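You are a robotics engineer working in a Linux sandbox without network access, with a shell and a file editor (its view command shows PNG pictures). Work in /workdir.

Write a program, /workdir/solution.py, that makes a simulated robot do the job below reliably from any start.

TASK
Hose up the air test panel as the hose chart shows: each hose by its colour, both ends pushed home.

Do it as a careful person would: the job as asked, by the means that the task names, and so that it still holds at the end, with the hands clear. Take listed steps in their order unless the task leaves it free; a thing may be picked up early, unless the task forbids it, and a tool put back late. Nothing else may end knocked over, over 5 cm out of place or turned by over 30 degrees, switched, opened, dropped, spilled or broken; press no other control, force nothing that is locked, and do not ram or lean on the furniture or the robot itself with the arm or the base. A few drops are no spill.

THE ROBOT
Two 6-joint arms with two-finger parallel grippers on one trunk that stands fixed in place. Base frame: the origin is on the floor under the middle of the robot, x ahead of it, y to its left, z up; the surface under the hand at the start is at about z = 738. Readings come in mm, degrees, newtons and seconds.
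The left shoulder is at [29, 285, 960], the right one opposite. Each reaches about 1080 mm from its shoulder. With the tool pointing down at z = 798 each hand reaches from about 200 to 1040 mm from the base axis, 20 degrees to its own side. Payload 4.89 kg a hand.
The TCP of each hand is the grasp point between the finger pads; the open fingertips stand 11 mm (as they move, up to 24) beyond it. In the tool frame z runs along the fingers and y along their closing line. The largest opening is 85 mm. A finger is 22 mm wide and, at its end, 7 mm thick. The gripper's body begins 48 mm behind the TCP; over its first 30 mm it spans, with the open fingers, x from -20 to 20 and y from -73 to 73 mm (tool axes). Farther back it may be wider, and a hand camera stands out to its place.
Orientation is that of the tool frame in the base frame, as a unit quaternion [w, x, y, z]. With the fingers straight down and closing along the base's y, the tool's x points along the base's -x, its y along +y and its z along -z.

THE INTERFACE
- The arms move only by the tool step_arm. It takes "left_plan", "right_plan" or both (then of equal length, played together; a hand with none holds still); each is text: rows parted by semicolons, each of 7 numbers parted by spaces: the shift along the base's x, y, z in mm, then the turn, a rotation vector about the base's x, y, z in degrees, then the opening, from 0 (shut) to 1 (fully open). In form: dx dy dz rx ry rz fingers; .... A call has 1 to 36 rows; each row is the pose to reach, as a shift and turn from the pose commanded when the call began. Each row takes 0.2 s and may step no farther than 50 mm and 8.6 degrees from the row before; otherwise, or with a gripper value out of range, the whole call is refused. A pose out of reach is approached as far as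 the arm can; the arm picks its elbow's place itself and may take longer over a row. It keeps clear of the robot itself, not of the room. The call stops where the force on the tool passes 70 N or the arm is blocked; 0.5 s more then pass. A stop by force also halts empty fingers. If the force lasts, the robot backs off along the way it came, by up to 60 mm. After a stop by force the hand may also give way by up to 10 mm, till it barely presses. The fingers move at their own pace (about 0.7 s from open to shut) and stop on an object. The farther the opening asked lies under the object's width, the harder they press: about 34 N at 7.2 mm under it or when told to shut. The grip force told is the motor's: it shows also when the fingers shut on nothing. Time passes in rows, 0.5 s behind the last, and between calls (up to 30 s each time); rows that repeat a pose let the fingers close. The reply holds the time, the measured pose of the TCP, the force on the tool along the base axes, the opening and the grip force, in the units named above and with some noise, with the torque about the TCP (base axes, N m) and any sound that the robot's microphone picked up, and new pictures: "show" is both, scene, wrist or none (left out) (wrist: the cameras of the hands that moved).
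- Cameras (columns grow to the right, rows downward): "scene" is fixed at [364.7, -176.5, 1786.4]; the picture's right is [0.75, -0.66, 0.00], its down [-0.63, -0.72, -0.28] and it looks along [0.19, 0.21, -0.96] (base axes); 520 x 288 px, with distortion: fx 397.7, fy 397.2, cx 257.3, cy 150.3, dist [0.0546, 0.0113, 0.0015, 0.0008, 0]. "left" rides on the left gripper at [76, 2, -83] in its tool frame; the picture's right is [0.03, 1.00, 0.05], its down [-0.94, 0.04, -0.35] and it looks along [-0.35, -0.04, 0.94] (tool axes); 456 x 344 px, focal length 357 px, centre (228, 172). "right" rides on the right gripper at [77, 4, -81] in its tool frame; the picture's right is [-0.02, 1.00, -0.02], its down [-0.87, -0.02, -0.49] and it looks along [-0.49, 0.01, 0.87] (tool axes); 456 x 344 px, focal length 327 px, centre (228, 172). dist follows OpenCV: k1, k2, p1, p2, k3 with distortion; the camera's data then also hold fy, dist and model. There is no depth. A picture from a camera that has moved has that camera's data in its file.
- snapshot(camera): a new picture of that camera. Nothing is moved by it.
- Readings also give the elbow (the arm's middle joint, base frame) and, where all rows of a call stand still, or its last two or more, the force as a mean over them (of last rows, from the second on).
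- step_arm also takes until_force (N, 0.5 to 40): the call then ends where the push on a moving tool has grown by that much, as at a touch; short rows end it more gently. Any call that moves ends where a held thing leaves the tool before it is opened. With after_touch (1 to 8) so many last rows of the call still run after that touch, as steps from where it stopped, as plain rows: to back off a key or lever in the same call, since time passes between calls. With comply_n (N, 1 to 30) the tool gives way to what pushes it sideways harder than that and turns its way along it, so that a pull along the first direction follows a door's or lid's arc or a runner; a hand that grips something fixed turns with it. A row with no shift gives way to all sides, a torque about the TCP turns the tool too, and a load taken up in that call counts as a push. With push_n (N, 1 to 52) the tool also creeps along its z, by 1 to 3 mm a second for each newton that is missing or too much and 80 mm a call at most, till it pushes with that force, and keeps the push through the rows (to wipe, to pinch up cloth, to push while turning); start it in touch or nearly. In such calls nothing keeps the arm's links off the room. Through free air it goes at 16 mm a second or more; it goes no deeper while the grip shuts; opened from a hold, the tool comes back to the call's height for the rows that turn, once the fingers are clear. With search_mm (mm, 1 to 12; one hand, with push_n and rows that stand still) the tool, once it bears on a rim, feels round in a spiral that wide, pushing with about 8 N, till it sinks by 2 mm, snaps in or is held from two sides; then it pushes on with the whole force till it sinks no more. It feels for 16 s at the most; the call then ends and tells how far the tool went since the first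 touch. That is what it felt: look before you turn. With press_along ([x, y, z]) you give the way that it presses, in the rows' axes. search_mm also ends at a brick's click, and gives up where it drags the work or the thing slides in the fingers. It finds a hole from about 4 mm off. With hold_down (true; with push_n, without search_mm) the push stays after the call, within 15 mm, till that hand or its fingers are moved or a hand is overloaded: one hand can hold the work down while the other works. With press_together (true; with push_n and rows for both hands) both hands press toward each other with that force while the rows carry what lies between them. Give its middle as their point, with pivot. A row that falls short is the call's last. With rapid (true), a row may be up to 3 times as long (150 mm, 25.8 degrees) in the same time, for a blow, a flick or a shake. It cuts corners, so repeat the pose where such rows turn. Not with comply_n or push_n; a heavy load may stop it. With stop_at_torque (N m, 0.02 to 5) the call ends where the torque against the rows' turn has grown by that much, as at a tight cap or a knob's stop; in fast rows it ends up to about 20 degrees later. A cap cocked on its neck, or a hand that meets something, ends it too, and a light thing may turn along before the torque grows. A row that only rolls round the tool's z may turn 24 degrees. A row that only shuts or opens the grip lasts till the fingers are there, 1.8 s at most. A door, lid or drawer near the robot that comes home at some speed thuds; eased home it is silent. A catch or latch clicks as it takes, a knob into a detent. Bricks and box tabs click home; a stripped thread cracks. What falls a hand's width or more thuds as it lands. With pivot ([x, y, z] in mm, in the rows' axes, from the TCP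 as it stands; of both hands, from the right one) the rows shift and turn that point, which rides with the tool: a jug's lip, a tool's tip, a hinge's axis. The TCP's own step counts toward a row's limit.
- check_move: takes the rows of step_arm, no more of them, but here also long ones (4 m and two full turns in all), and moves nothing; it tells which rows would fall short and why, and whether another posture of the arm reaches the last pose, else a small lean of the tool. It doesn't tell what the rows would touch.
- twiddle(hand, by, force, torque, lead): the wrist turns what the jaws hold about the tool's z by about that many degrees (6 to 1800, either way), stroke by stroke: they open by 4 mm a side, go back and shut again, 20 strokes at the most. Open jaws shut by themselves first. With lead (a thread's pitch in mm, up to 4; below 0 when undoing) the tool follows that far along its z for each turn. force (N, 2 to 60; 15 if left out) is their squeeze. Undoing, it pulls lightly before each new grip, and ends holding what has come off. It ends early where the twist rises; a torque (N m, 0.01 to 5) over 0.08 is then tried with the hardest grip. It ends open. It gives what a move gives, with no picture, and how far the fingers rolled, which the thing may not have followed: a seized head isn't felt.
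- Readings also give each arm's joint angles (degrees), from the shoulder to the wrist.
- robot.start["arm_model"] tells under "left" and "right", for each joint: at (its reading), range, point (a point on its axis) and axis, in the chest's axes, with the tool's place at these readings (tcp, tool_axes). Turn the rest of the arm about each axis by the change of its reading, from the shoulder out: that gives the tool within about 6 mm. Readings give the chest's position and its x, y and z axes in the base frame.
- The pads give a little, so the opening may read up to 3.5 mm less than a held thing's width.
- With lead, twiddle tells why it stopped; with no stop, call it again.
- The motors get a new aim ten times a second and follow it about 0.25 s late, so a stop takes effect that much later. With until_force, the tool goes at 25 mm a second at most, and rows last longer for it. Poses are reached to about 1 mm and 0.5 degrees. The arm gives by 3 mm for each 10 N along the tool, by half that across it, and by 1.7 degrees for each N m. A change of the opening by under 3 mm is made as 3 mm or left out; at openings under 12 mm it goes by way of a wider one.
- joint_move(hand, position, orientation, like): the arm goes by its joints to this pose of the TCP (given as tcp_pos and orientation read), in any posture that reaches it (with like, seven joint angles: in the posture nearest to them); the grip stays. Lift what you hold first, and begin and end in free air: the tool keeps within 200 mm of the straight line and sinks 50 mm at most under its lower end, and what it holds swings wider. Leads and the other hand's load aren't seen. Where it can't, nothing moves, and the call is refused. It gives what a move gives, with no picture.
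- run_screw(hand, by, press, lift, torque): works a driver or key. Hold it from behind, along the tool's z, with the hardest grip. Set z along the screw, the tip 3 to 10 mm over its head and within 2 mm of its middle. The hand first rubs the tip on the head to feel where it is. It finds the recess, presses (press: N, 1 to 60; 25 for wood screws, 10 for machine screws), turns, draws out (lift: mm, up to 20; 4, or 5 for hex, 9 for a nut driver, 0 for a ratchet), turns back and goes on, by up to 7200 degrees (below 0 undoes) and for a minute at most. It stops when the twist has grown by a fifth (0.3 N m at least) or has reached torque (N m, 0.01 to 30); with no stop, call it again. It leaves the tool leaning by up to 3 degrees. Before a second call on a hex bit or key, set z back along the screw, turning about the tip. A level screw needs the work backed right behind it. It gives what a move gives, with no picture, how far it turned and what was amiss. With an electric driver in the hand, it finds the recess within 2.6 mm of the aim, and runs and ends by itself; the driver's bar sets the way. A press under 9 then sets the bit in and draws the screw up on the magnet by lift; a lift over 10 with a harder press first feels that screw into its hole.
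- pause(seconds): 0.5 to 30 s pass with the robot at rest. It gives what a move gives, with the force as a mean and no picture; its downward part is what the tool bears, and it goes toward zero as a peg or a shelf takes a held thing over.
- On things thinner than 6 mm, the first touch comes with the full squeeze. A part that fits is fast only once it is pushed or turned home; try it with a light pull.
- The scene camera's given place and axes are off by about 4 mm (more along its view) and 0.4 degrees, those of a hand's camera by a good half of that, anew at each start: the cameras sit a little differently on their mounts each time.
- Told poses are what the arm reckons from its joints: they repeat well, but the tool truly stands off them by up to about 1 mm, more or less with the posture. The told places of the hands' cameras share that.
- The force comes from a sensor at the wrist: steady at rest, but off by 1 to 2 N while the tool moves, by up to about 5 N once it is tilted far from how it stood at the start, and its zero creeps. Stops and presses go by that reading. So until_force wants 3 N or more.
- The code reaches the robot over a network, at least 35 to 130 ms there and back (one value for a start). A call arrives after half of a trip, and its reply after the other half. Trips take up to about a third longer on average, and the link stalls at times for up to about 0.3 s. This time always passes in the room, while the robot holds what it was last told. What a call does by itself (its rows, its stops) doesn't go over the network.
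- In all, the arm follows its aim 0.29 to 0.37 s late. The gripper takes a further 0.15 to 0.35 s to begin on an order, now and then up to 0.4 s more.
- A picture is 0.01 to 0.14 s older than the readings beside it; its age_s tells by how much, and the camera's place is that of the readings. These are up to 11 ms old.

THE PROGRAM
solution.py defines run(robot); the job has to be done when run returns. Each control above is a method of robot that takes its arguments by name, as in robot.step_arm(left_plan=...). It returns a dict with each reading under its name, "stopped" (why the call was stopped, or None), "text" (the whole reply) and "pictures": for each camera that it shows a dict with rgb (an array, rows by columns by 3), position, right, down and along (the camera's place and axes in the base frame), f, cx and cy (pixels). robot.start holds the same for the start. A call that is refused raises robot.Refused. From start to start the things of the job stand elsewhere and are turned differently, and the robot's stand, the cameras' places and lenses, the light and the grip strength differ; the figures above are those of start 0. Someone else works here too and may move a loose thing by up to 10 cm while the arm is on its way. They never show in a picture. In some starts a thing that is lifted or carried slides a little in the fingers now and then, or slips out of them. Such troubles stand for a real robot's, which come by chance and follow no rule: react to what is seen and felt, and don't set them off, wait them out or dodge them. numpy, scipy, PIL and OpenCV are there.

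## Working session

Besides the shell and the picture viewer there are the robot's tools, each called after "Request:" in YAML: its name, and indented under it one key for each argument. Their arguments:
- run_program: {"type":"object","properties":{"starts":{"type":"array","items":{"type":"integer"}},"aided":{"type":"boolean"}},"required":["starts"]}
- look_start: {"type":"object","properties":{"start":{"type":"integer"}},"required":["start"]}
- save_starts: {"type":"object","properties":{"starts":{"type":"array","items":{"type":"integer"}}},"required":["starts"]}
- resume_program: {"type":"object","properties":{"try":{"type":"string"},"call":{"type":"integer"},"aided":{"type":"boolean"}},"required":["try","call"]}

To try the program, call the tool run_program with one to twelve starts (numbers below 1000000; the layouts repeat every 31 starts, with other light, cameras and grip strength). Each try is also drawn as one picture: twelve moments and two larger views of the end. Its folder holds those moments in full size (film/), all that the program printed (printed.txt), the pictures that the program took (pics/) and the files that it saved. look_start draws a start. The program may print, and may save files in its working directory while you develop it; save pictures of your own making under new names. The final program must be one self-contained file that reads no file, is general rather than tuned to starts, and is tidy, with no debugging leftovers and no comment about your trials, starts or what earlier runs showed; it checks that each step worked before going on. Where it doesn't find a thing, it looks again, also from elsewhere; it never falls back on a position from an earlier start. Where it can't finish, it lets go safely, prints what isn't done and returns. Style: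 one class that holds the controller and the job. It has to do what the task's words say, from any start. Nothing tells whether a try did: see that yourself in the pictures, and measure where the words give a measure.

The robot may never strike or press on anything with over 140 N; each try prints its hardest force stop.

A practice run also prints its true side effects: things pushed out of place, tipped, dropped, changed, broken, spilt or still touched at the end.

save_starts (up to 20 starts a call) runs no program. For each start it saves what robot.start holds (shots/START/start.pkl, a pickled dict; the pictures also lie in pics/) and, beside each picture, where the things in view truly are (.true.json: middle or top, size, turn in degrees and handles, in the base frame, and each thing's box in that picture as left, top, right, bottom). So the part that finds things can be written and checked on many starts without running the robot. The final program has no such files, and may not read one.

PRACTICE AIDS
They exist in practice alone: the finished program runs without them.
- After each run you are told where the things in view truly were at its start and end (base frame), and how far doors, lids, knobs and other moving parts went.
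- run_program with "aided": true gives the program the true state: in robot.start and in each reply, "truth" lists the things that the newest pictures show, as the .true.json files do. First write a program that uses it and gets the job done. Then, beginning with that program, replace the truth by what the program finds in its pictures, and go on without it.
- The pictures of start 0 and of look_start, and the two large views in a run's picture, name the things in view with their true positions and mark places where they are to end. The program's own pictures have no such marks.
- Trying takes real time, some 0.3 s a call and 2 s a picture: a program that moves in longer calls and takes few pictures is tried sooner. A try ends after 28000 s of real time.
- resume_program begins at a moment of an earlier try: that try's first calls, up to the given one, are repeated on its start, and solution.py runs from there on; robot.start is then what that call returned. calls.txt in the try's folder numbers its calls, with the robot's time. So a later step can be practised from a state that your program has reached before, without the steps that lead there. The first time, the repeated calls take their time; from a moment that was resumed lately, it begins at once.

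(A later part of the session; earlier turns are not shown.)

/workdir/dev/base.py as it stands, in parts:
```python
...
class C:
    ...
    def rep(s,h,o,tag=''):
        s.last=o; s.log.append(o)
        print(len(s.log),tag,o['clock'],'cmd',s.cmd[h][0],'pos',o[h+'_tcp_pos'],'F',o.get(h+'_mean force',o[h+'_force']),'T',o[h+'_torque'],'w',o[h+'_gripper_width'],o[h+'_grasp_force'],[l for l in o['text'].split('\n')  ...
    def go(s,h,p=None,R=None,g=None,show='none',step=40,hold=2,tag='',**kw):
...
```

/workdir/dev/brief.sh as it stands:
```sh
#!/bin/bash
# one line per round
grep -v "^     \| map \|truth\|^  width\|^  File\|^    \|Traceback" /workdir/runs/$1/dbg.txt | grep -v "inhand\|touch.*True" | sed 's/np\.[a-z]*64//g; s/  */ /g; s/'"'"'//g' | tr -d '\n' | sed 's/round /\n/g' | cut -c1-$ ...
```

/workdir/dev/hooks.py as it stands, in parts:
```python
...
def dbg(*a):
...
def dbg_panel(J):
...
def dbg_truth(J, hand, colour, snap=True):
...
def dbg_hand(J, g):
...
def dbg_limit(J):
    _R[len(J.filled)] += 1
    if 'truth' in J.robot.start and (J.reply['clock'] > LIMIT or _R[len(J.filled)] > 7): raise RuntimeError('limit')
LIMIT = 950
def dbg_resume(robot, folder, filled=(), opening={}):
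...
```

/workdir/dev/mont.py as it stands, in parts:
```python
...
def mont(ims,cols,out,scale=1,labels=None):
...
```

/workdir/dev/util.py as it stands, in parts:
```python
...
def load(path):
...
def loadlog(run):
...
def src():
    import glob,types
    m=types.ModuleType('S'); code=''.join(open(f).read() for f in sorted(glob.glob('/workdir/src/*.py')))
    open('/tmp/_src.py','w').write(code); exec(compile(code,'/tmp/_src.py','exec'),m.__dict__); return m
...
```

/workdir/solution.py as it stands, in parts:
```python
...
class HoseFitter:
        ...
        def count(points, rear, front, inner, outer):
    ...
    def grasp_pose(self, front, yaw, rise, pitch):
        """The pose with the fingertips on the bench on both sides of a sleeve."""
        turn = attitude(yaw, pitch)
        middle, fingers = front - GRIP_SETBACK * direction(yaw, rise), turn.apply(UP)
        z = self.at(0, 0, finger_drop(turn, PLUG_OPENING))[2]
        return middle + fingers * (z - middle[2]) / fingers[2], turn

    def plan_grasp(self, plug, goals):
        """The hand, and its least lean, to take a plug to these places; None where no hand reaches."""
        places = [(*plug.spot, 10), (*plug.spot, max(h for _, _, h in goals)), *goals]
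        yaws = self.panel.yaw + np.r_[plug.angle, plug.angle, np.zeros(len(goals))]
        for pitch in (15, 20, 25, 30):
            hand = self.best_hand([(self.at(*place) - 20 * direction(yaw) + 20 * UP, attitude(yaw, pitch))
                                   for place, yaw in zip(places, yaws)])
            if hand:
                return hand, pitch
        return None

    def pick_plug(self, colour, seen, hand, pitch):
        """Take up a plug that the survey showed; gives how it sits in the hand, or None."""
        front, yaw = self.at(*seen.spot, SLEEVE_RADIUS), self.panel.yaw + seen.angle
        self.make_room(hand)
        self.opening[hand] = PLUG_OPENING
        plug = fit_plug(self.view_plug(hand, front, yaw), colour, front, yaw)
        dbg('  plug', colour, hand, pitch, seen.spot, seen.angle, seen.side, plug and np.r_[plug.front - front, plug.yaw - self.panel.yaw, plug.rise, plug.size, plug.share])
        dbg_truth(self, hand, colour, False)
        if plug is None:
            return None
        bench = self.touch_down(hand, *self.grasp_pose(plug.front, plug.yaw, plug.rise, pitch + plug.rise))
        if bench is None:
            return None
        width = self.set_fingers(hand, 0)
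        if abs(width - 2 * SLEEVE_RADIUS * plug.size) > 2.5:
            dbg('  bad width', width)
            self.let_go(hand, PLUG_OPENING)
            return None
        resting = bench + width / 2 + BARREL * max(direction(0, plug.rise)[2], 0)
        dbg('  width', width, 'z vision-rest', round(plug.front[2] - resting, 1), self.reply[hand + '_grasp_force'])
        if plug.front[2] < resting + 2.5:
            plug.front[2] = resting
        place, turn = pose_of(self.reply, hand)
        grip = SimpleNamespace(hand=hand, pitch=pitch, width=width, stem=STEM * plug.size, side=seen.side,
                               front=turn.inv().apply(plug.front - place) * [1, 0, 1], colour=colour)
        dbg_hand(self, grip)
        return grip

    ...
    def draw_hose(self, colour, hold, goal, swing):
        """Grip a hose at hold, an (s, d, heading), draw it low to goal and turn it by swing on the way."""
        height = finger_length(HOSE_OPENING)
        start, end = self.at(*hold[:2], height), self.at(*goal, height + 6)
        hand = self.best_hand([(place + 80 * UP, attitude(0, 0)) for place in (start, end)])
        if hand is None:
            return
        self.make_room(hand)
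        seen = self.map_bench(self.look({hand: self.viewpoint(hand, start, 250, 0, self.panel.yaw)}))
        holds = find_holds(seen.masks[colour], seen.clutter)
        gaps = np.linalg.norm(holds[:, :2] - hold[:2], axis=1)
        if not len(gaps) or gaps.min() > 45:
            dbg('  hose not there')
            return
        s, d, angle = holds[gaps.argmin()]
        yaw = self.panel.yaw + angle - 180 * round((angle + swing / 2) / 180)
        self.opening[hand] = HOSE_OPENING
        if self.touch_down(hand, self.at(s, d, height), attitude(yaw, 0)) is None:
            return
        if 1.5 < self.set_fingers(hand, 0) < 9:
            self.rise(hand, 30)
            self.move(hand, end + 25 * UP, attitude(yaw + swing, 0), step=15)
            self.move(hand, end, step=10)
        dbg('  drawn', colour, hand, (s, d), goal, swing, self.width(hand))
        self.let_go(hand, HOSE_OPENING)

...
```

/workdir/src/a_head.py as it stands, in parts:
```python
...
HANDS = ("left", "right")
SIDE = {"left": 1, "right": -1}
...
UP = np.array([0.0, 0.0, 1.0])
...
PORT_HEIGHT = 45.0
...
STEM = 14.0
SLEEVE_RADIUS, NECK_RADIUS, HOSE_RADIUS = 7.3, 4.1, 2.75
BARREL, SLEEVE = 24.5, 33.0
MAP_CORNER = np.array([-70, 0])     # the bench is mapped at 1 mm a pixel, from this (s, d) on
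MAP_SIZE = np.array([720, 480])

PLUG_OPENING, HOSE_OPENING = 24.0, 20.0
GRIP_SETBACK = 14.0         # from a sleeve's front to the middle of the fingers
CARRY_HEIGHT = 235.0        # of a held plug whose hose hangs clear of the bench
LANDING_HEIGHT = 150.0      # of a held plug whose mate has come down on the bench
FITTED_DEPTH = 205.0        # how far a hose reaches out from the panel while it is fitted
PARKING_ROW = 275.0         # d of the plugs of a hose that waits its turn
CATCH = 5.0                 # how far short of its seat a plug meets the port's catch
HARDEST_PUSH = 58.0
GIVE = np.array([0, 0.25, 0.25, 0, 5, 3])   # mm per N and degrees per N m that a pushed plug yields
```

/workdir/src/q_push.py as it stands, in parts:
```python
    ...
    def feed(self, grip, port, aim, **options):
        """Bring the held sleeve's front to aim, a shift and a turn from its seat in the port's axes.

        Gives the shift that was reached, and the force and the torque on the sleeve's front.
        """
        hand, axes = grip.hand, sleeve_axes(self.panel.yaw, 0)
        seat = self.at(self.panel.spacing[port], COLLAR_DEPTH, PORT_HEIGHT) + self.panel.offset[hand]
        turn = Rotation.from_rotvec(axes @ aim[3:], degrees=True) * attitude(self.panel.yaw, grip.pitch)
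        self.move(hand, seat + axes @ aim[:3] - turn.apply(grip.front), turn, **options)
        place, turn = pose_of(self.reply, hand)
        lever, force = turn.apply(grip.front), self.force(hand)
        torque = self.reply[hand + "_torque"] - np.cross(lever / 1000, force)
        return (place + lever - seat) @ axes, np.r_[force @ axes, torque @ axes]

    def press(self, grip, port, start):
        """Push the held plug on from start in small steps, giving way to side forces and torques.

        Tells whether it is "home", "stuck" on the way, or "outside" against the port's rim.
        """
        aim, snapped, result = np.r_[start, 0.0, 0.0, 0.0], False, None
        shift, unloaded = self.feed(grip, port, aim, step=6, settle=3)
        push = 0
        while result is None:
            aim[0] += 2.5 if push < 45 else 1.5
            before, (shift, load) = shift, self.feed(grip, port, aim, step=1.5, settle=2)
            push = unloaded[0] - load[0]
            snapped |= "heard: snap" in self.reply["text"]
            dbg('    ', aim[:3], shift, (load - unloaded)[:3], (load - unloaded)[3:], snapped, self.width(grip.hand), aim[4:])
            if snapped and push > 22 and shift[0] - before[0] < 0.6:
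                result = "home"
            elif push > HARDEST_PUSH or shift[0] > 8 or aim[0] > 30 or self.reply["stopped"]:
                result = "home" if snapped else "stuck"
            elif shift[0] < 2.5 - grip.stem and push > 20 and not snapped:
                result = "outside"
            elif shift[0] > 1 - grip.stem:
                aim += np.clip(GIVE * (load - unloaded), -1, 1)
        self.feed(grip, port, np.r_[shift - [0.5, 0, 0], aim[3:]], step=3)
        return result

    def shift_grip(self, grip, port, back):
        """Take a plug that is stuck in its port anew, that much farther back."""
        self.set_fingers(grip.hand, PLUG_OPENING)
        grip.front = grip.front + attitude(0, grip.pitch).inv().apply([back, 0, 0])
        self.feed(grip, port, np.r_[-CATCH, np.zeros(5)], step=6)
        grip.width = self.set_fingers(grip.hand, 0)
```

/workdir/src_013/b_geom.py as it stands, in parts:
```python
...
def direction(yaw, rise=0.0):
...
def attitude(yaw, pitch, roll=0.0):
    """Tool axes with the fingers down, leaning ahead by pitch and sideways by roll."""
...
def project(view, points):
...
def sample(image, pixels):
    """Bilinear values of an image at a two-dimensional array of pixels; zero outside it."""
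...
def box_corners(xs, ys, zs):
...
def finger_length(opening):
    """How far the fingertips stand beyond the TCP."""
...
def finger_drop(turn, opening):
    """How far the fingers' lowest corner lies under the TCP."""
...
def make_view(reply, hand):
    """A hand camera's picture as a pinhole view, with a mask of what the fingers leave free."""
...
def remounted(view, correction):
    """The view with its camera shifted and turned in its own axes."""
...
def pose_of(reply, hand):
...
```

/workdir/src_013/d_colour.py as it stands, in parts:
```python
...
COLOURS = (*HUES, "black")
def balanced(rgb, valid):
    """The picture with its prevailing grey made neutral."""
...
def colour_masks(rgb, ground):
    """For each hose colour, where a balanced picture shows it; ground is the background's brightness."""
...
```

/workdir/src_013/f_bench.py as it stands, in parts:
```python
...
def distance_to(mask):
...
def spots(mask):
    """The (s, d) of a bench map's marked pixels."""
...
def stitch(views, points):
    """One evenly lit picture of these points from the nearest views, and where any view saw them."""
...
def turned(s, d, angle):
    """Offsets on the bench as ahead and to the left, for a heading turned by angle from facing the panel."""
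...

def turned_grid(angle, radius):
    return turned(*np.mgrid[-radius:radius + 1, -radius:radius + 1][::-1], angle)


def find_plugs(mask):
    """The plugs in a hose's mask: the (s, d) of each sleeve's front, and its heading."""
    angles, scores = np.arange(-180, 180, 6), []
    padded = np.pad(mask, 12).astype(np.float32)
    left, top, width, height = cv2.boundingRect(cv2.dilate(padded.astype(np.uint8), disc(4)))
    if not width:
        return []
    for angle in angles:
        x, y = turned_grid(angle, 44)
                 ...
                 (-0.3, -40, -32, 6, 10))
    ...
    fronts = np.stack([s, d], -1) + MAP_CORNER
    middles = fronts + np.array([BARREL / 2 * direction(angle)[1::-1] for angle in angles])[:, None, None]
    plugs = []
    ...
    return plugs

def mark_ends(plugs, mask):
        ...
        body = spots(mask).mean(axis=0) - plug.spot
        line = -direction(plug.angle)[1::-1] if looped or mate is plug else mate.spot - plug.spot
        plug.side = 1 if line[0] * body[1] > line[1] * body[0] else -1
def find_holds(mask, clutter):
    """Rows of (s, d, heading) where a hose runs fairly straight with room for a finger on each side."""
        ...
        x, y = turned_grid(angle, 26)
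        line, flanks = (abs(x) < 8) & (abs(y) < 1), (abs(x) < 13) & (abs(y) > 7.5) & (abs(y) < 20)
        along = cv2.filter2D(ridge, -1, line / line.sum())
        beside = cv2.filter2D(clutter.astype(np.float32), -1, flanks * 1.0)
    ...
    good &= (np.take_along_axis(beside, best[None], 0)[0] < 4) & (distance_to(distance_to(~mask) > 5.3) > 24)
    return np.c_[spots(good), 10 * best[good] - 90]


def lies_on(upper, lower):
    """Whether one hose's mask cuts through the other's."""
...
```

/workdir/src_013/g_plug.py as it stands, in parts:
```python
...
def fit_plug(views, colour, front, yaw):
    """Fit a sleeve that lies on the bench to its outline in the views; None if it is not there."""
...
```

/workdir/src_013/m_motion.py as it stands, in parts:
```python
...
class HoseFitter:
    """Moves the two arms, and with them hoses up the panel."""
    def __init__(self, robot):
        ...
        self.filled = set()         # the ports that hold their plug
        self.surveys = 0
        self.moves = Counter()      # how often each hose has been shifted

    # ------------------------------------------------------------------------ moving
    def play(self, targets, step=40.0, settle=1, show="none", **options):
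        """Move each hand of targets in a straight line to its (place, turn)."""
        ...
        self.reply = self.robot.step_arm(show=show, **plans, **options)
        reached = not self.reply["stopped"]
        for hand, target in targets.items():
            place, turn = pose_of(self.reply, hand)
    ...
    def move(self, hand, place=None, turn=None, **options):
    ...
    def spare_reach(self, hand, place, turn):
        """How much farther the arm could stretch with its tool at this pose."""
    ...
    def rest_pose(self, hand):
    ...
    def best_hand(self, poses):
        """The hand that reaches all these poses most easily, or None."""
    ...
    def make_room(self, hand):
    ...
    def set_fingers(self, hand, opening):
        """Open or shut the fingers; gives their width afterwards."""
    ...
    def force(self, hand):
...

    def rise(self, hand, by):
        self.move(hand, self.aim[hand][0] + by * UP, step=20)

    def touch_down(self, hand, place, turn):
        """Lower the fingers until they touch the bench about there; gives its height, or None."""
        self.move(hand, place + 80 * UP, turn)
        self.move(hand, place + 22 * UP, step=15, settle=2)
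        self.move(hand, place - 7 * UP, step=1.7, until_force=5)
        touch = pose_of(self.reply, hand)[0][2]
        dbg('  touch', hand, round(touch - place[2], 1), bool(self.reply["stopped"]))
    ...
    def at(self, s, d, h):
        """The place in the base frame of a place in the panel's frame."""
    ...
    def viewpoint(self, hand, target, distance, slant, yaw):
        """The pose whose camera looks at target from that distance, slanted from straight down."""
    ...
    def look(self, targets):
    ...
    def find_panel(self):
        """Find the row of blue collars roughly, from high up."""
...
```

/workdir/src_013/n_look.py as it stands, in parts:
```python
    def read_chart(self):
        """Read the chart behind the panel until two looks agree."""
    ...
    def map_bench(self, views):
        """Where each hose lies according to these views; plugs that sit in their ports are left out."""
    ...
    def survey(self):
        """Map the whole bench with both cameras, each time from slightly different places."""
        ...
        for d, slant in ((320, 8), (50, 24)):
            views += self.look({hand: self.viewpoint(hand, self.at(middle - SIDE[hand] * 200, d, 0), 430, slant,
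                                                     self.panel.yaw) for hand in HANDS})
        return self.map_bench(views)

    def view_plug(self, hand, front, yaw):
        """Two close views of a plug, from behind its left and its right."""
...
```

```bash
cd /workdir && python3 - <<'E'
import re
def sub(f,a,b):
    p='/workdir/src/'+f; t=open(p).read(); assert t.count(a)==1,(f,a,t.count(a)); open(p,'w').write(t.replace(a,b))
sub('a_head.py','GIVE = np.array([0, 0.25, 0.25, 0, 5, 3])   # mm per N and degrees per N m that a pushed plug yields',
'''NOSE_UP = 1.5               # of a plug that is pushed: the arm gives by about as much
GIVE = np.array([0, 0.25, 0.35, 0, 5, 3])           # mm per N and degrees per N m that a pushed plug yields
UNSURE = np.array([0, 0, 0, 0.15, 0.15, 0.15])      # loads that may be mere noise''')
sub('a_head.py','24.0, 20.0','24.0, 17.0')
sub('a_head.py','PARKING_ROW = 275.0 ','MATE_PLACE = (160, 110, -60)    # s, d and heading of a free plug from the port that holds its mate\nPARKING_ROW = 275.0 ')
sub('m_motion.py','''        reached = not self.reply["stopped"]
''','''        self.snaps += "snap" in self.reply["text"].partition("heard:")[2]
        reached = not self.reply["stopped"]
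''')
sub('m_motion.py','        self.surveys = 0\n','        self.surveys = self.snaps = 0\n')
sub('m_motion.py','''        self.move(hand, place + 22 * UP, step=15, settle=2)
        self.move(hand, place - 7 * UP, step=1.7, until_force=5)
''','''        self.move(hand, place + 58 * UP, step=15, settle=2)
        if self.move(hand, place + 14 * UP, step=4.5, settle=2, until_force=8):
            self.move(hand, place - 7 * UP, step=1.7, until_force=5)
''')
sub('m_motion.py','''    def rise(self, hand, by):
        self.move(hand, self.aim[hand][0] + by * UP, step=20)''','''    def rise(self, hand, by, **options):
        return self.move(hand, self.aim[hand][0] + by * UP, step=20, **options)''')
sub('f_bench.py','''        line, flanks = (abs(x) < 8) & (abs(y) < 1), (abs(x) < 13) & (abs(y) > 7.5) & (abs(y) < 20)
''','''        line, flanks = (abs(x) < 8) & (abs(y) < 1), (abs(x) < 13) & (abs(y) > 6.5) & (abs(y) < 17)
''')
sub('f_bench.py','''    return np.c_[spots(good), 10 * best[good] - 90]
''','''    good &= distance_to(clutter & ~mask) > 13
    return np.c_[spots(good), 10 * best[good] - 90]
''')
p='/workdir/src/q_push.py'; t=open(p).read()
t=t[:t.index('    def press')].replace('attitude(self.panel.yaw, grip.pitch)','attitude(self.panel.yaw, grip.pitch + NOSE_UP)')+'''    def press(self, grip, port, start):
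        """Push the held plug on from start in small steps, giving way to side forces and torques.

        Tells whether it is "home", "stuck" on the way, or "outside" against the port's rim.
        """
        aim, snaps, push, result = np.r_[start, 0.0, 0.0, 0.0], self.snaps, 0, None
        shift, unloaded = self.feed(grip, port, aim, step=6, settle=3)
        while result is None:
            aim[0] += 2.5 if push < 45 else 1.5
            before, (shift, load) = shift, self.feed(grip, port, aim, step=1.5, settle=2)
            load -= unloaded
            push, snapped = -load[0], self.snaps > snaps
            dbg('    ', aim[:3], shift, load[:3], load[3:], snapped, self.width(grip.hand), aim[4:])
            if snapped and push > 22 and shift[0] - before[0] < 0.6:
                result = "home"
            elif not snapped and push > 24 and shift[0] < 2 - grip.stem:
                result = "outside"
            elif push > HARDEST_PUSH or shift[0] > 8 or aim[0] > 30 or self.reply["stopped"]:
                result = "home" if snapped else "stuck"
            elif shift[0] > 1 - grip.stem:
                aim += np.clip(GIVE * (load - np.clip(load, -UNSURE, UNSURE)), -1, 1)
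        self.feed(grip, port, np.r_[shift - [0.5, 0, 0], aim[3:] + [0, NOSE_UP, 0]], step=3)
        return result

    def shift_grip(self, grip, port, back):
        """Take a plug that is stuck in its port anew, that much farther back; False if it is gone."""
        self.set_fingers(grip.hand, PLUG_OPENING)
        grip.front = grip.front + attitude(0, grip.pitch + NOSE_UP).inv().apply([back, 0, 0])
        self.feed(grip, port, np.r_[-CATCH, np.zeros(5)], step=6)
        grip.width = self.set_fingers(grip.hand, 0)
        return grip.width > 2 * HOSE_RADIUS + 1

    def push_home(self, grip, port):
        """Push the held plug into the port until it snaps in and bottoms; else draw it out again."""
        for aside in ((0, 0), (0, 3), (0, -3), (2.5, 0), (-2.5, 0)):
            start = np.r_[-grip.stem - 5, aside]
            result = self.press(grip, port, start)
            if result == "stuck":
                # Fingers on the sleeve's taper do not slip, and leave the plug free to line itself up.
                back = ((BARREL + SLEEVE) / 2) * grip.stem / STEM - 2.5
                if self.shift_grip(grip, port, back) and self.press(grip, port, [-CATCH - 1, 0, 0]) == "home":
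                    return True
                self.shift_grip(grip, port, -back)
            if result == "home":
                return True
            self.feed(grip, port, np.r_[start, 0, 0, 0], step=3)
            if result == "stuck":
                break
        return False

    def plug_in(self, bench, grip, port):
        """Bring the held plug to its port and push it home; a hanging mate is set down to the right of it."""
        s = self.panel.spacing[port]
        if grip.colour in self.loose_hoses():
            way = ((s + 95, 55, CARRY_HEIGHT), (s + 95, 55, LANDING_HEIGHT), (s + 50, 55, 110), (s, 40, 75))
        else:
            way = ((s, 50, 75),)
        if self.carry(grip, [*way, (s, 30, PORT_HEIGHT)]) and dbg_hand(self, grip) and self.push_home(grip, port):
            self.filled.add(port)
            dbg('  plugged', port, True, self.force(grip.hand))
            self.let_go(grip)
        else:
            dbg('  plugged', port, False, self.force(grip.hand))
            self.put_aside(bench, grip)
'''
open(p,'w').write(t)
E
cat > src/o_plug.py <<'E'

    # ------------------------------------------------------------------------ taking hold

    def hand_fits(self, spot, angle):
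        """Whether the knuckles and the camera clear the panel and the parts beside it, with the fingers at spot."""
        border = np.zeros(MAP_SIZE[::-1], bool)
        border[0] = border[:, -1] = True
        border = spots(border) - spot
        sleeves = box_corners(self.panel.spacing[list(self.filled)], np.arange(0, SLEEVE + 5, 5), [0])[:, :2]
        return abs(angle) <= 120 and not (count_within(sleeves - spot, angle, -36, 14, 0, 55)
                                          or count_within(border, angle, -36, 17, 0, 46)
                                          or count_within(border, angle, -131, 14, 0, 30))

    def has_room(self, bench, colour, plug):
        """Whether the hand fits around a plug that lies on the bench."""
        own, middle = bench.masks[colour], plug.spot - GRIP_SETBACK * heading(plug.angle)
        return (count_within(spots(bench.clutter & ~own) - middle, plug.angle, -14, 13, 0, 20) < 15
                and count_within(spots(own) - middle, plug.angle, -14, 13, 12.5, 20) < 15
                and self.hand_fits(middle, plug.angle))

    def grasp_pose(self, front, yaw, rise, pitch):
        """The pose with the fingertips on the bench on both sides of a sleeve."""
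        turn = attitude(yaw, pitch)
        middle, fingers = front - GRIP_SETBACK * direction(yaw, rise), turn.apply(UP)
        z = self.at(0, 0, finger_drop(turn, PLUG_OPENING))[2]
        return middle + fingers * (z - middle[2]) / fingers[2], turn

    def plan_grasp(self, plug, goals):
        """The hand, and its least lean, to take a plug to these places; None where no hand reaches."""
        places = [(*plug.spot, 10), (*plug.spot, max(h for _, _, h in goals)), *goals]
        yaws = self.panel.yaw + np.r_[plug.angle, plug.angle, np.zeros(len(goals))]
        for pitch in (15, 20, 25, 30):
            hand = self.best_hand([(self.at(*place) - 20 * direction(yaw) + 20 * UP, attitude(yaw, pitch))
                                   for place, yaw in zip(places, yaws)])
            if hand:
                return hand, pitch
        return None

    def pick_plug(self, colour, seen, hand, pitch):
        """Take hold of a plug that the survey showed; gives how it sits in the hand, or None."""
        front, yaw = self.at(*seen.spot, SLEEVE_RADIUS), self.panel.yaw + seen.angle
        self.make_room(hand)
        self.opening[hand] = PLUG_OPENING
        plug = fit_plug(self.view_plug(hand, front, yaw), colour, front, yaw)
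        dbg('  plug', colour, hand, pitch, seen.spot, seen.angle, seen.side, plug and np.r_[plug.front - front, plug.yaw - self.panel.yaw, plug.rise, plug.size, plug.share])
        dbg_truth(self, hand, colour, False)
        if plug is None:
            return None
        bench = self.touch_down(hand, *self.grasp_pose(plug.front, plug.yaw, plug.rise, pitch + plug.rise))
        if bench is None:
            return None
        width = self.set_fingers(hand, 0)
        resting = bench + width / 2 + BARREL * max(direction(0, plug.rise)[2], 0)
        dbg('  width', width, 'z vision-rest', round(plug.front[2] - resting, 1), self.reply[hand + '_grasp_force'])
        if plug.front[2] < resting + 2.5:
            plug.front[2] = resting
        place, turn = pose_of(self.reply, hand)
        grip = SimpleNamespace(hand=hand, colour=colour, pitch=pitch, yaw=0, width=width, opening=PLUG_OPENING,
                               front=turn.inv().apply(plug.front - place) * [1, 0, 1], lead=0, side=seen.side,
                               stem=STEM * plug.size)
        if abs(width - 2 * SLEEVE_RADIUS * plug.size) > 2.5:
            dbg('  bad width', width)
            return self.let_go(grip)
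        dbg_hand(self, grip)
        return grip

    def choose_hold(self, bench, colour):
        """A free stretch of a hose's tube not far behind a plug, and the place of that plug; or None."""
        mask = bench.masks[colour]
        holds, plugs = find_holds(mask, bench.clutter), find_plugs(mask)
        for s in self.panel.spacing[list(self.filled.intersection(self.ports_of(colour)))]:
            holds = holds[(abs(holds[:, 0] - s) > 30) | (holds[:, 1] > 130)]
        if not len(holds):
            return None
        options = []
        for head in [plug.spot for plug in plugs] or [spots(mask)[distance_to(~mask)[mask].argmax()]]:
            for hold in holds:
                ahead, aside = turned(*(head - hold[:2]), hold[2])
                options.append((abs(abs(ahead) - 60 - 25 * (self.moves[colour] // 2 % 3)) + 2 * abs(aside), hold, head))
        options.sort(key=lambda option: option[0])
        return next(((hold, head) for _, hold, head in options if self.hand_fits(hold[:2], hold[2])), None)

    def pick_tube(self, bench, colour):
        """Take hold of a hose by its tube, where its plugs cannot be taken; gives the grip, or None."""
        choice = self.choose_hold(bench, colour)
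        dbg('  tube', colour, choice)
        if choice is None:
            return None
        (hold, head), tips = choice, finger_length(HOSE_OPENING)
        hand = self.best_hand([(self.at(*hold[:2], h), attitude(0, 0)) for h in (tips, CARRY_HEIGHT)])
        if hand is None:
            return None
        self.make_room(hand)
        seen = self.map_bench(self.look({hand: self.viewpoint(hand, self.at(*hold[:2], 0), 250, 0, self.panel.yaw)}))
        holds = find_holds(seen.masks[colour], seen.clutter)
        gaps = np.linalg.norm(holds[:, :2] - hold[:2], axis=1)
        if not len(gaps) or gaps.min() > 20:
            dbg('  hose not there')
            return None
        *spot, angle = holds[gaps.argmin()]
        self.opening[hand] = HOSE_OPENING
        if self.touch_down(hand, self.at(*spot, tips), attitude(self.panel.yaw + angle, 0)) is None:
            return None
        forward = (head - spot) @ heading(angle) > 0
        body_left = turned(*(spots(bench.masks[colour]).mean(axis=0) - spot), angle)[1] > 0
        grip = SimpleNamespace(hand=hand, colour=colour, pitch=0, yaw=0 if forward else np.copysign(180, angle),
                               width=self.set_fingers(hand, 0), opening=HOSE_OPENING, front=(tips - SLEEVE_RADIUS) * UP,
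                               lead=min(np.linalg.norm(head - spot), 130), side=-1 if body_left == forward else 1)
        dbg('  held', hand, spot, angle, grip.yaw, grip.width, round(grip.lead), grip.side)
        return grip if 2.5 < grip.width < 9 else self.let_go(grip)

    # ------------------------------------------------------------------------ carrying

    def holds_on(self, grip):
        return self.width(grip.hand) > max(2, grip.width - 2.5)

    def carry(self, grip, way, **options):
        """Lift what is held and bring it through these places, turned as the grip says; False if that fails."""
        hand, turn = grip.hand, attitude(self.panel.yaw + np.clip(grip.yaw, -120, 120), grip.pitch)
        places = [self.at(*place) + self.panel.offset[hand] - turn.apply(grip.front) for place in way]
        self.rise(hand, max(0, places[0][2] - self.aim[hand][0][2]), **options)
        for place, (_, _, h) in zip(places, way):
            if not self.reply["stopped"] and self.holds_on(grip):
                self.move(hand, place, turn, step=20, settle=3 if h == CARRY_HEIGHT else 0, **options)
        if self.reply["stopped"] or not self.holds_on(grip): dbg('  LOST', self.width(hand), self.reply['stopped'])
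        return not self.reply["stopped"] and self.holds_on(grip)

    def put_aside(self, bench, grip):
        """Lay the held hose out on clear bench, so that its plugs can be taken."""
        if grip.colour in self.loose_hoses():
            s, d = self.parking_place(bench, grip)
            landing = (s + (25 + grip.lead / 2) * grip.side, d + grip.lead / 2)
            there = self.carry(grip, [(*landing, CARRY_HEIGHT), (*landing, LANDING_HEIGHT), (s, d + grip.lead, 40)])
        else:
            left, right = self.ports_of(grip.colour)
            anchor, side = (left, 1) if left in self.filled else (right, -1)
            s, d, angle = np.multiply(MATE_PLACE, [side, 1, side])
            spot = [self.panel.spacing[anchor] + s, d] - grip.lead * heading(angle)
            grip.yaw += angle
            there = self.carry(grip, [(*spot, 70), (*spot, 40)], until_force=7)
        if there:
            self.move(grip.hand, self.aim[grip.hand][0] - 31 * UP, step=4, until_force=6)
        self.let_go(grip)

    def let_go(self, grip):
        self.set_fingers(grip.hand, grip.opening)
        self.rise(grip.hand, max(20, self.at(0, 0, 180)[2] - self.aim[grip.hand][0][2]))
E
cat > src/p_hose.py <<'E'

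    # ------------------------------------------------------------------------ making way

    def ports_of(self, colour):
        return [port for port, wanted in enumerate(self.chart) if wanted == colour]

    def loose_hoses(self):
        return [colour for colour in COLOURS if not self.filled.intersection(self.ports_of(colour))]

    def lying_on(self, bench, colour):
        return [other for other in self.loose_hoses()
                if other != colour and lies_on(bench.masks[other], bench.masks[colour])]

    def in_the_way(self, bench, colour):
        """The loose hoses that lie on this one or in front of its ports."""
        left, right = self.panel.spacing[self.ports_of(colour)]
        found = self.lying_on(bench, colour)
        for other in self.loose_hoses():
            s, d = spots(bench.masks[other]).T
            if other != colour and ((left - 40 < s) & (s < max(right + 30, left + 200)) & (d < FITTED_DEPTH)).sum() > 60:
                found.append(other)
        return [other for other in dict.fromkeys(found) if self.moves[other] < 6]

    def parking_place(self, bench, grip):
        """The clearest (s, d) in the hand's reach for the held end of a hose, near the hose's ports."""
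        room = distance_to(bench.clutter & ~bench.masks[grip.colour])
        wanted = self.panel.spacing[self.ports_of(grip.colour)].mean()
        options = []
        for middle in range(10, int(self.panel.spacing[-1]) - 30, 10):
            for d in (PARKING_ROW - 20, PARKING_ROW, PARKING_ROW + 20):
                s, (column, row) = middle - 45 * grip.side, (np.array([middle, d]) - MAP_CORNER).astype(int)
                crowd = np.maximum(25 - room[row - 15:row + 170, column - 55:column + 55], 0).mean()
                spare = self.spare_reach(grip.hand, self.at(s, d, 30), attitude(self.panel.yaw, grip.pitch))
                options.append((600 * crowd + 1000 * max(0, 40 - spare) + abs(middle - wanted) + abs(d - PARKING_ROW), s, d))
        dbg('  place', np.array(min(options)))
        return min(options)[1:]

    def park(self, bench, wanted):
        """Lay out the uppermost of the wanted hoses, or one that lies on them."""
        heap = list(wanted)
        for colour in heap:
            heap += [other for other in self.lying_on(bench, colour) if other not in heap]
        colour = min(heap, key=lambda colour: 2.5 * bool(self.lying_on(bench, colour)) + self.moves[colour])
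        plugs = find_plugs(bench.masks[colour]) if colour in self.loose_hoses() and self.moves[colour] % 3 < 2 else []
        dbg(' park', wanted, heap, colour)
        for plug in sorted(plugs, key=lambda plug: abs(plug.angle), reverse=self.moves[colour] % 3 == 1):
            plan = self.has_room(bench, colour, plug) and self.plan_grasp(plug, [(plug.spot[0], PARKING_ROW, CARRY_HEIGHT)])
            if plan:
                grip = self.pick_plug(colour, plug, *plan)
                break
        else:
            grip = self.pick_tube(bench, colour)
        self.moves[colour] += 1
        if grip:
            self.put_aside(bench, grip)
E
cat > src/r_job.py <<'E'

    # ------------------------------------------------------------------------ the whole job

    def advance(self, bench, port):
        """Do the next thing toward getting this port its plug."""
        colour, s = self.chart[port], self.panel.spacing[port]
        dbg('round', colour, port, 'call', len(self.robot.log) - 1, 't', self.reply['clock'])
        dbg_limit(self)
        blocking, loose = self.in_the_way(bench, colour), colour in self.loose_hoses()
        goals = [(s, -18, PORT_HEIGHT), (s + 95, 55, CARRY_HEIGHT) if loose else (s, 50, 75)]
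        for plug in [] if blocking else find_plugs(bench.masks[colour]):
            plan = (plug.side == 1 or not loose) and self.has_room(bench, colour, plug) and self.plan_grasp(plug, goals)
            if plan:
                self.tries[port] += 1
                if self.tries[port] % 3 == 0:
                    break
                grip = self.pick_plug(colour, plug, *plan)
                return grip and self.plug_in(bench, grip, port)
        return self.park(bench, blocking or [colour])

    def hose_up(self):
        """Fit the hoses from left to right, until a look shows each port with its plug."""
        order = [port for colour in dict.fromkeys(self.chart) for port in self.ports_of(colour)]
        rounds = Counter()
        while True:
            bench = self.survey()
            port = next((port for port in order if port not in self.filled and rounds[port] < 16), None)
            if port is None:
                return
            rounds[port] += 1
            self.advance(bench, port)

    def work(self):
        if not self.find_panel():
            print("Not done: the panel's ports were not found.")
        elif not self.read_chart():
            print("Not done: the hose chart could not be read.")
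        else:
            dbg_panel(self)
            self.hose_up()
        self.play({hand: self.rest_pose(hand) for hand in HANDS})
E
python3 - <<'E'
def sub(f,a,b):
    p='/workdir/src/'+f; t=open(p).read(); assert t.count(a)==1,(f,a,t.count(a)); open(p,'w').write(t.replace(a,b))
sub('m_motion.py',"        self.moves = Counter()      # how often each hose has been shifted\n","        self.moves = Counter()      # how often each hose was to be laid out\n        self.tries = Counter()      # how often each port was to get its plug\n")
sub('f_bench.py','''def turned_grid(''','''def heading(angle):
    """The (s, d) of a step along a heading."""
    return -direction(angle)[1::-1]


def count_within(offsets, angle, rear, front, inner, outer):
    """How many offsets lie between rear and front along a heading, and between inner and outer beside it."""
    x, y = turned(*offsets.T, angle)
    return ((rear < x) & (x < front) & (inner <= abs(y)) & (abs(y) < outer)).sum()


def turned_grid(''')
sub('f_bench.py','fronts + np.array([BARREL / 2 * direction(angle)[1::-1] for','fronts - np.array([BARREL / 2 * heading(angle) for')
sub('f_bench.py','-direction(plug.angle)[1::-1] if','heading(plug.angle) if')
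E
cat > dev/ed.py <<'E'
def sub(f,a,b):
    p='/workdir/src/'+f; t=open(p).read(); assert t.count(a)==1,(f,a,t.count(a)); open(p,'w').write(t.replace(a,b))
E
cat > dev/t9.py <<'E'
import sys,re; sys.path.insert(0,'/workdir/dev')
from util import *
from types import SimpleNamespace as NS
S=src(); S.dbg=S.dbg_map=lambda *a:None
def job(run):
    L=loadlog(run); P=pickle.load(open(f'/workdir/runs/{run}/panel.pkl','rb'))
    J=S.HoseFitter(NS(start=L[0])); J.chart=P.pop('chart'); J.panel=NS(**P); J.mount=J.panel.mount
    t=open(f'/workdir/runs/{run}/dbg.txt').read(); R=[]
    for m in re.finditer(r'round (\w+) (\d+) call (\d+)',t):
        R.append((int(m.group(3)),{int(p) for p in re.findall(r'plugged (\d) True',t[:m.start()])}))
    return J,L,R
def views(J,L,calls): return [S.remounted(S.make_view(L[c],h),J.mount[h]) for c in calls for h in L[c]['pictures'] if h!='scene']
if __name__=='__main__':
  for st in (0,1,2,3,5,6,9,11):
    J,L,R=job(f'013_start{st}'); on=[];off=[];blind=0
    for c,f in R:
        V=views(J,L,[c])
        for k,s in enumerate(J.panel.spacing):
            d,x=np.mgrid[6:22,-3:4]; sh=[]
            for v in V:
                px=S.project(v,J.at(s+x,d,45))
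                if S.sample(v.free,px).min()>0.99:
                    rgb=S.balanced(v.rgb,v.free>0); sh.append(S.colour_masks(S.sample(rgb,px),np.median(rgb[v.free>0]))[J.chart[k]].mean())
            if not sh: blind+=1
            else: (on if k in f else off).append((round(max(sh),2),k))
    print(st,'on',sorted(on)[:4],'off',sorted(off)[-3:],'blind',blind,'eye',[round(J.eye[h][1]) for h in S.HANDS],[round(v.f) for v in V])
E
python3 dev/t9.py | sed 's/np.float64//g'
```

```text
0 on [((1.0), 0), ((1.0), 0), ((1.0), 0), ((1.0), 0)] off [((0.0), 9), ((0.0), 9), ((1.0), 9)] blind 6 eye [21, 29] [327, 357]
1 on [((1.0), 0), ((1.0), 0), ((1.0), 0), ((1.0), 0)] off [((0.05), 2), ((0.06), 0), ((1.0), 9)] blind 7 eye [25, 23] [340, 363]
2 on [((1.0), 0), ((1.0), 0), ((1.0), 0), ((1.0), 0)] off [((0.02), 2), ((0.04), 0), ((0.04), 2)] blind 7 eye [27, 25] [324, 297]
3 on [((1.0), 0), ((1.0), 0), ((1.0), 0), ((1.0), 0)] off [((0.06), 0), ((0.06), 0), ((0.06), 2)] blind 29 eye [27, 24] [298, 306]
5 on [] off [((0.0), 9), ((0.0), 9), ((0.0), 9)] blind 24 eye [30, 29] [346, 346]
6 on [((1.0), 0), ((1.0), 0), ((1.0), 0), ((1.0), 0)] off [((0.0), 9), ((0.03), 0), ((0.03), 0)] blind 2 eye [21, 24] [292, 303]
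9 on [((1.0), 0), ((1.0), 0), ((1.0), 0), ((1.0), 0)] off [((0.0), 9), ((0.0), 9), ((0.02), 0)] blind 0 eye [22, 23] [307, 351]
11 on [((0.0), 1), ((0.0), 1), ((0.0), 1), ((0.0), 1)] off [((0.05), 2), ((0.06), 2), ((0.1), 0)] blind 15 eye [21, 30] [306, 312]
```

```bash
cd /workdir && ls shots | tr '\n' ' '; cat > dev/t10.py <<'E'
from t9 import *
import glob,itertools
Js=[]
for f in sorted(glob.glob('/workdir/shots/*/start.pkl')):
    st=pickle.load(open(f,'rb')); J=S.HoseFitter(NS(start=st)); J.panel=NS(ports=np.array([[750,300,783.]]),yaw=0); J.v={h:S.make_view(st,h) for h in S.HANDS}; Js.append(J)
def synth(J,h,pose):
    v=J.v[h]; p,R=J.aim[h]; T=pose[1]*R.inv()
    return NS(**{**vars(v),'origin':pose[0]+T.apply(v.origin-p),'axes':T.as_matrix()@v.axes})
d,s=np.mgrid[0:480:5,-70:650:5]; pd,ps=np.meshgrid([6,22],np.r_[S.PORT_PATTERN-3,S.PORT_PATTERN+3])
print(len(Js),[ (round(J.v['left'].f),round(J.eye['left'][1])) for J in Js])
for rows,out,dist in [(((320,8),(50,24)),200,430),(((360,8),(130,20)),200,450),(((400,8),(160,15)),190,480),(((400,8),(240,10),(90,22)),190,430),(((420,8),(260,10),(100,20)),180,400),(((420,8),(260,10),(100,20)),190,430)]:
    res=[]
    for J in Js:
      for sh in (-30,0,30):
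        V=[synth(J,h,J.viewpoint(h,J.at(297+sh-S.SIDE[h]*out,dd,0),dist,sl,0)) for dd,sl in rows for h in S.HANDS]
        seen=np.any([S.sample(v.free,S.project(v,J.at(s,d,6)))>.99 for v in V],0); sp=np.any([S.sample(v.free,S.project(v,J.at(ps,pd,45)))>.99 for v in V],0)
        res.append([100*(~seen[d<250]).mean(),100*(~seen[d>=250]).mean(),(~sp).sum()])
    print(rows,out,dist,np.max(res,0),np.mean(res,0), J.viewpoint('left',J.at(297-out,rows[0][0],0),dist,rows[0][1],0)[0])
E
cd dev && python3 t10.py
```

```text
0 1 10 11 2 3 4 5 6 7 8 9 12 [(357, 21), (363, 25), (297, 30), (312, 21), (297, 27), (306, 27), (352, 23), (346, 30), (303, 21), (331, 22), (306, 21), (351, 22)]
((320, 8), (50, 24)) 200 430 [ 4.18  6.27 12.  ] [0.54 1.01 2.47] [ 428.89  198.03 1061.25]
((360, 8), (130, 20)) 200 450 [10.88  1.3  12.  ] [3.82 0.07 8.5 ] [ 386.11  198.03 1081.06]
((400, 8), (160, 15)) 190 480 [10.97  1.09 12.  ] [4.87 0.05 6.83] [ 341.93  188.03 1110.76]
((400, 8), (240, 10), (90, 22)) 190 430 [ 6.86  0.   12.  ] [1.62 0.   5.42] [ 348.89  188.03 1061.25]
((420, 8), (260, 10), (100, 20)) 180 400 [ 9.49  0.   15.  ] [ 3.35  0.   10.17] [ 333.07  178.03 1031.54]
((420, 8), (260, 10), (100, 20)) 190 430 [ 8.  0. 12.] [2.19 0.   7.31] [ 328.89  188.03 1061.25]
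```

```bash
cd /workdir/dev && sed -i 's/^for rows,out,dist in .*/for rows,out,dist in [(((270,8),(0,22)),200,450),(((260,8),(0,20)),190,480),(((320,8),(160,12),(0,24)),190,430),(((320,8),(160,12),(-10,24)),180,410),(((320,8),(150,12),(-20,24)),190,430),(((330,8),(160,14),(-10,26)),180,390)]:/' t10.py && python3 t10.py | tail -n +2
```

```text
((270, 8), (0, 22)) 200 450 [4.38 1.89 2.  ] [0.58 0.46 0.06] [ 476.11  198.03 1081.06]
((260, 8), (0, 20)) 190 480 [1.99 1.07 2.  ] [0.15 0.15 0.06] [ 481.93  188.03 1110.76]
((320, 8), (160, 12), (0, 24)) 190 430 [0. 0. 2.] [0.   0.   0.06] [ 428.89  188.03 1061.25]
((320, 8), (160, 12), (-10, 24)) 180 410 [0.18 0.   0.  ] [0.01 0.   0.  ] [ 431.67  178.03 1041.44]
((320, 8), (150, 12), (-20, 24)) 190 430 [0. 0. 0.] [0. 0. 0.] [ 428.89  188.03 1061.25]
((330, 8), (160, 14), (-10, 26)) 180 390 [0.67 0.36 0.  ] [0.04 0.02 0.  ] [ 424.46  178.03 1021.64]
```

```bash
cd /workdir/dev && python3 - <<'E'
from ed import sub
sub('n_look.py','((320, 8), (50, 24))','((320, 8), (150, 12), (-20, 24))')
sub('n_look.py','SIDE[hand] * 200','SIDE[hand] * 195')
sub('n_look.py','''        return self.map_bench(views)

''','''        self.filled -= {port for port in self.filled if self.seen_empty(views[-2:], port)}
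        return self.map_bench(views)

    def seen_empty(self, views, port):
        """Whether the views show that a port lacks a sleeve of its colour."""
        d, s = np.mgrid[6:22, -3:4]
        shares = []
        for view in views:
            pixels = project(view, self.at(self.panel.spacing[port] + s, d, PORT_HEIGHT))
            if sample(view.free, pixels).min() > 0.99:
                rgb = balanced(view.rgb, view.free > 0)
                shares.append(colour_masks(sample(rgb, pixels), np.median(rgb[view.free > 0]))[self.chart[port]].mean())
        if max(shares, default=1) < 0.9: dbg('  EMPTY?', port, shares)
        return max(shares, default=1) < 0.3

''')
E
sed -i 's/^LIMIT = 950/LIMIT = 1300/; s/_R\[len(J.filled)\] > 7/_R[len(J.filled)] > 9/' hooks.py
cat > t11.py <<'E'
from t9 import *
from mont import mont
import time
ims=[];lab=[]
for a in sys.argv[1:]:
    run,k=a.split(':'); J,L,R=job(run); c,J.filled=R[int(k)]
    n=2 if run<'016' else 3
    keep=[]; S.dbg_map=lambda p,s,m:keep.append(p)
    B=J.map_bench(views(J,L,range(c-n+1,c+1))); im=keep[0].clip(0,255).astype('u1')[:,:,::-1].copy()
    P=lambda p:tuple(int(x) for x in np.array(p)-S.MAP_CORNER)
    t0=time.time()
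    for col in S.COLOURS:
        if set(J.ports_of(col))<=J.filled: continue
        for p in S.find_plugs(B.masks[col]): cv2.circle(im,P(p.spot),4,(255,255,255) if J.has_room(B,col,p) else (255,0,255),-1 if p.side==1 else 1)
        ch=J.choose_hold(B,col)
        if ch:
            h,head=ch; n=S.heading(h[2]+90)*15; cv2.line(im,P(h[:2]+n),P(h[:2]-n),(255,255,0),2); cv2.line(im,P(h[:2]),P(head),(255,255,255),1)
    ims.append(im[:int(__import__('os').environ.get('H',330))]); lab.append(a[4:]); print(round(time.time()-t0,1),end=' ')
mont(ims,2,'/workdir/dev/a.png',1,lab)
E
python3 t11.py 013_start3:0 013_start5:0 013_start6:0 013_start9:0 013_start11:0 013_start11:6; ./brief.sh 013_start11 60 | head -9
```

```text
3.4 3.6 3.5 3.4 3.4 2.8 panel [937.27 264.8 779.84] -12.28 [ 0.04 0.28 -0.41] 0.21 (
blue 0 call 23 t 59.9 park [green] [green] green plug green 
blue 0 call 41 t 106.8 plug blue left 15 [146 39] -18 1 [ -2
blue 2 call 73 t 166.7 plug blue left 15 [119 39] -30 -1 [ -
yellow 1 call 102 t 220.2 park [black] [black, yellow] yello
yellow 1 call 111 t 243.5 park [black] [black, yellow] yello
yellow 1 call 129 t 287.9 park [black] [black] black plug bl
yellow 1 call 147 t 331.3 plug yellow left 15 [118 275] -18 
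yellow 4 call 179 t 392.8 nudge yellow 396 [(array([142, 9])
```

View /workdir/dev/a.png

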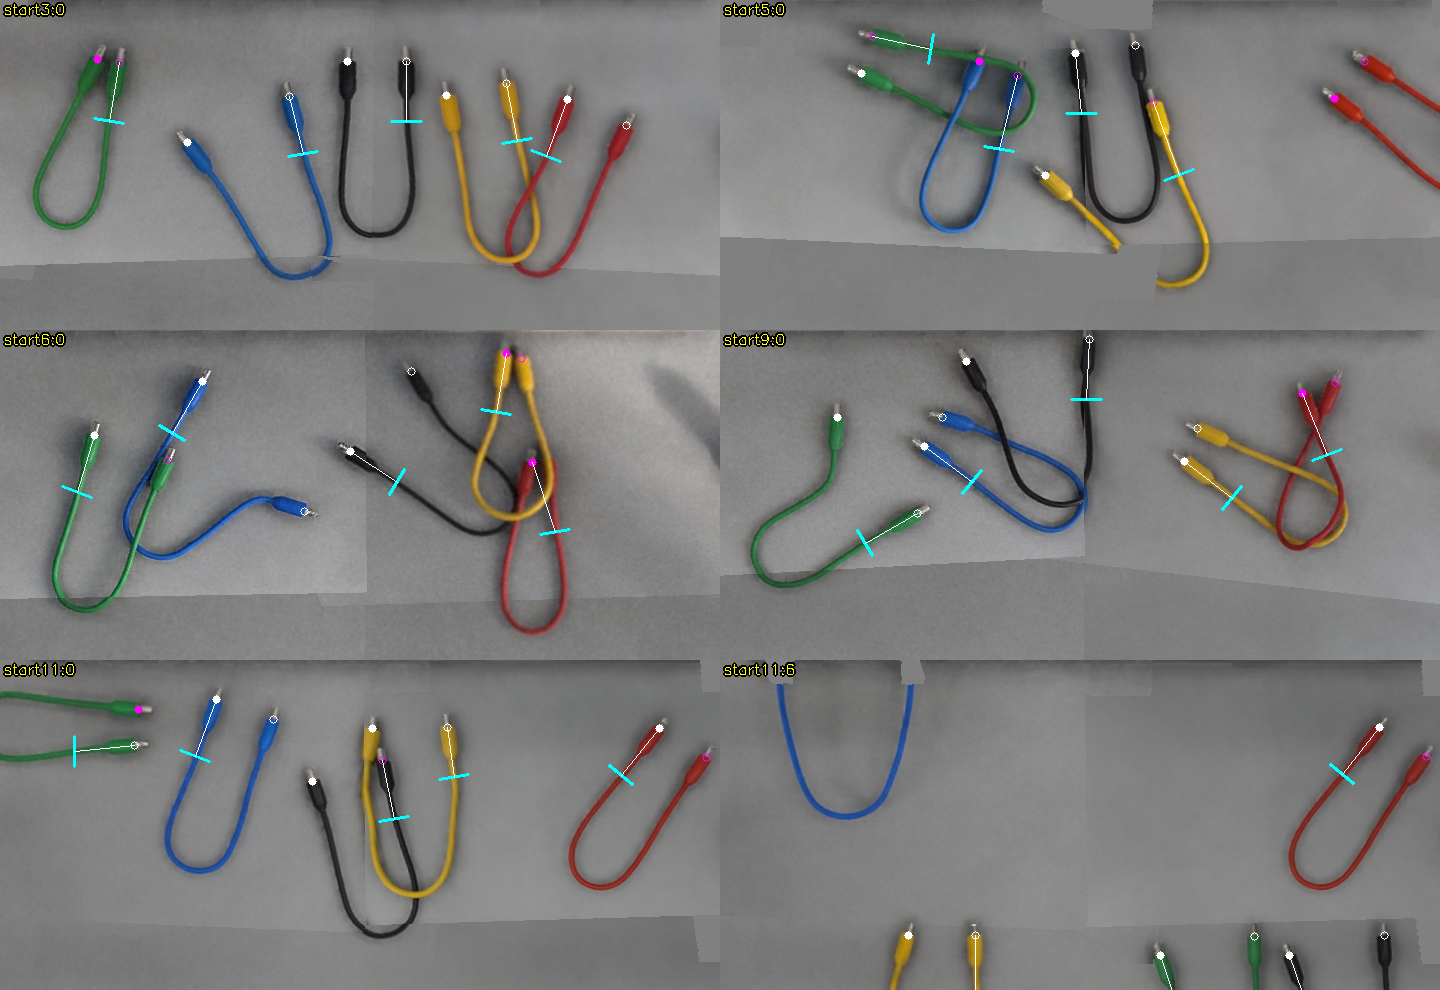

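```bash
cd /workdir/dev && cat > t12.py <<'E'
from t9 import *
from mont import mont
import glob,json,collections
T=collections.defaultdict(list); ims=[];lab=[]
for st in range(12):
    run=next((f'{r}_start{st}' for r in ('013','012') if glob.glob(f'/workdir/runs/{r}_start{st}/panel.pkl')),None)
    if not run: continue
    P=pickle.load(open(f'/workdir/runs/{run}/panel.pkl','rb')); L=loadlog(run); seen={}
    for o in L[:30]:
        for t in o.get('truth',[]): seen.setdefault(t['name'],t)
    for n,t in seen.items():
        if 'hose' in n: continue
        v=np.array(t['centre'])-P['ports'][0]; T[n].append((round(v@S.direction(P['yaw']-90)),round(-v@S.direction(P['yaw'])),[round(x) for x in t['size']]))
    if run<'013': continue
    J,L,R=job(run); c=R[0][0]; d,s=np.mgrid[-40:400,-250:850]
    pic,sn=S.stitch(views(J,L,[1,c-1,c]),J.at(s,d,6)); ims.append(pic.clip(0,255).astype('u1')[:,:,::-1].copy()); lab.append(str(st))
for n in T: print(n,T[n][0][2],[t[:2] for t in T[n]])
mont(ims,3,'/workdir/dev/a.png',0.5,lab)
E
python3 t12.py
```

```text
black regulator bonnet [53, 53, 78] [(707, 182), (765, 204), (726, 207), (691, 146), (694, 138), (756, 183), (697, 146), (776, 85), (716, 151), (698, 180)]
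split brown diaphragm [38, 38, 15] [(755, -19), (754, -20), (755, -20)]
red adjusting cap [27, 27, 20] [(816, 244), (857, 210)]
brass spring seat [25, 25, 38] [(723, 102), (744, 71), (714, 93), (717, 29), (729, 51)]
```

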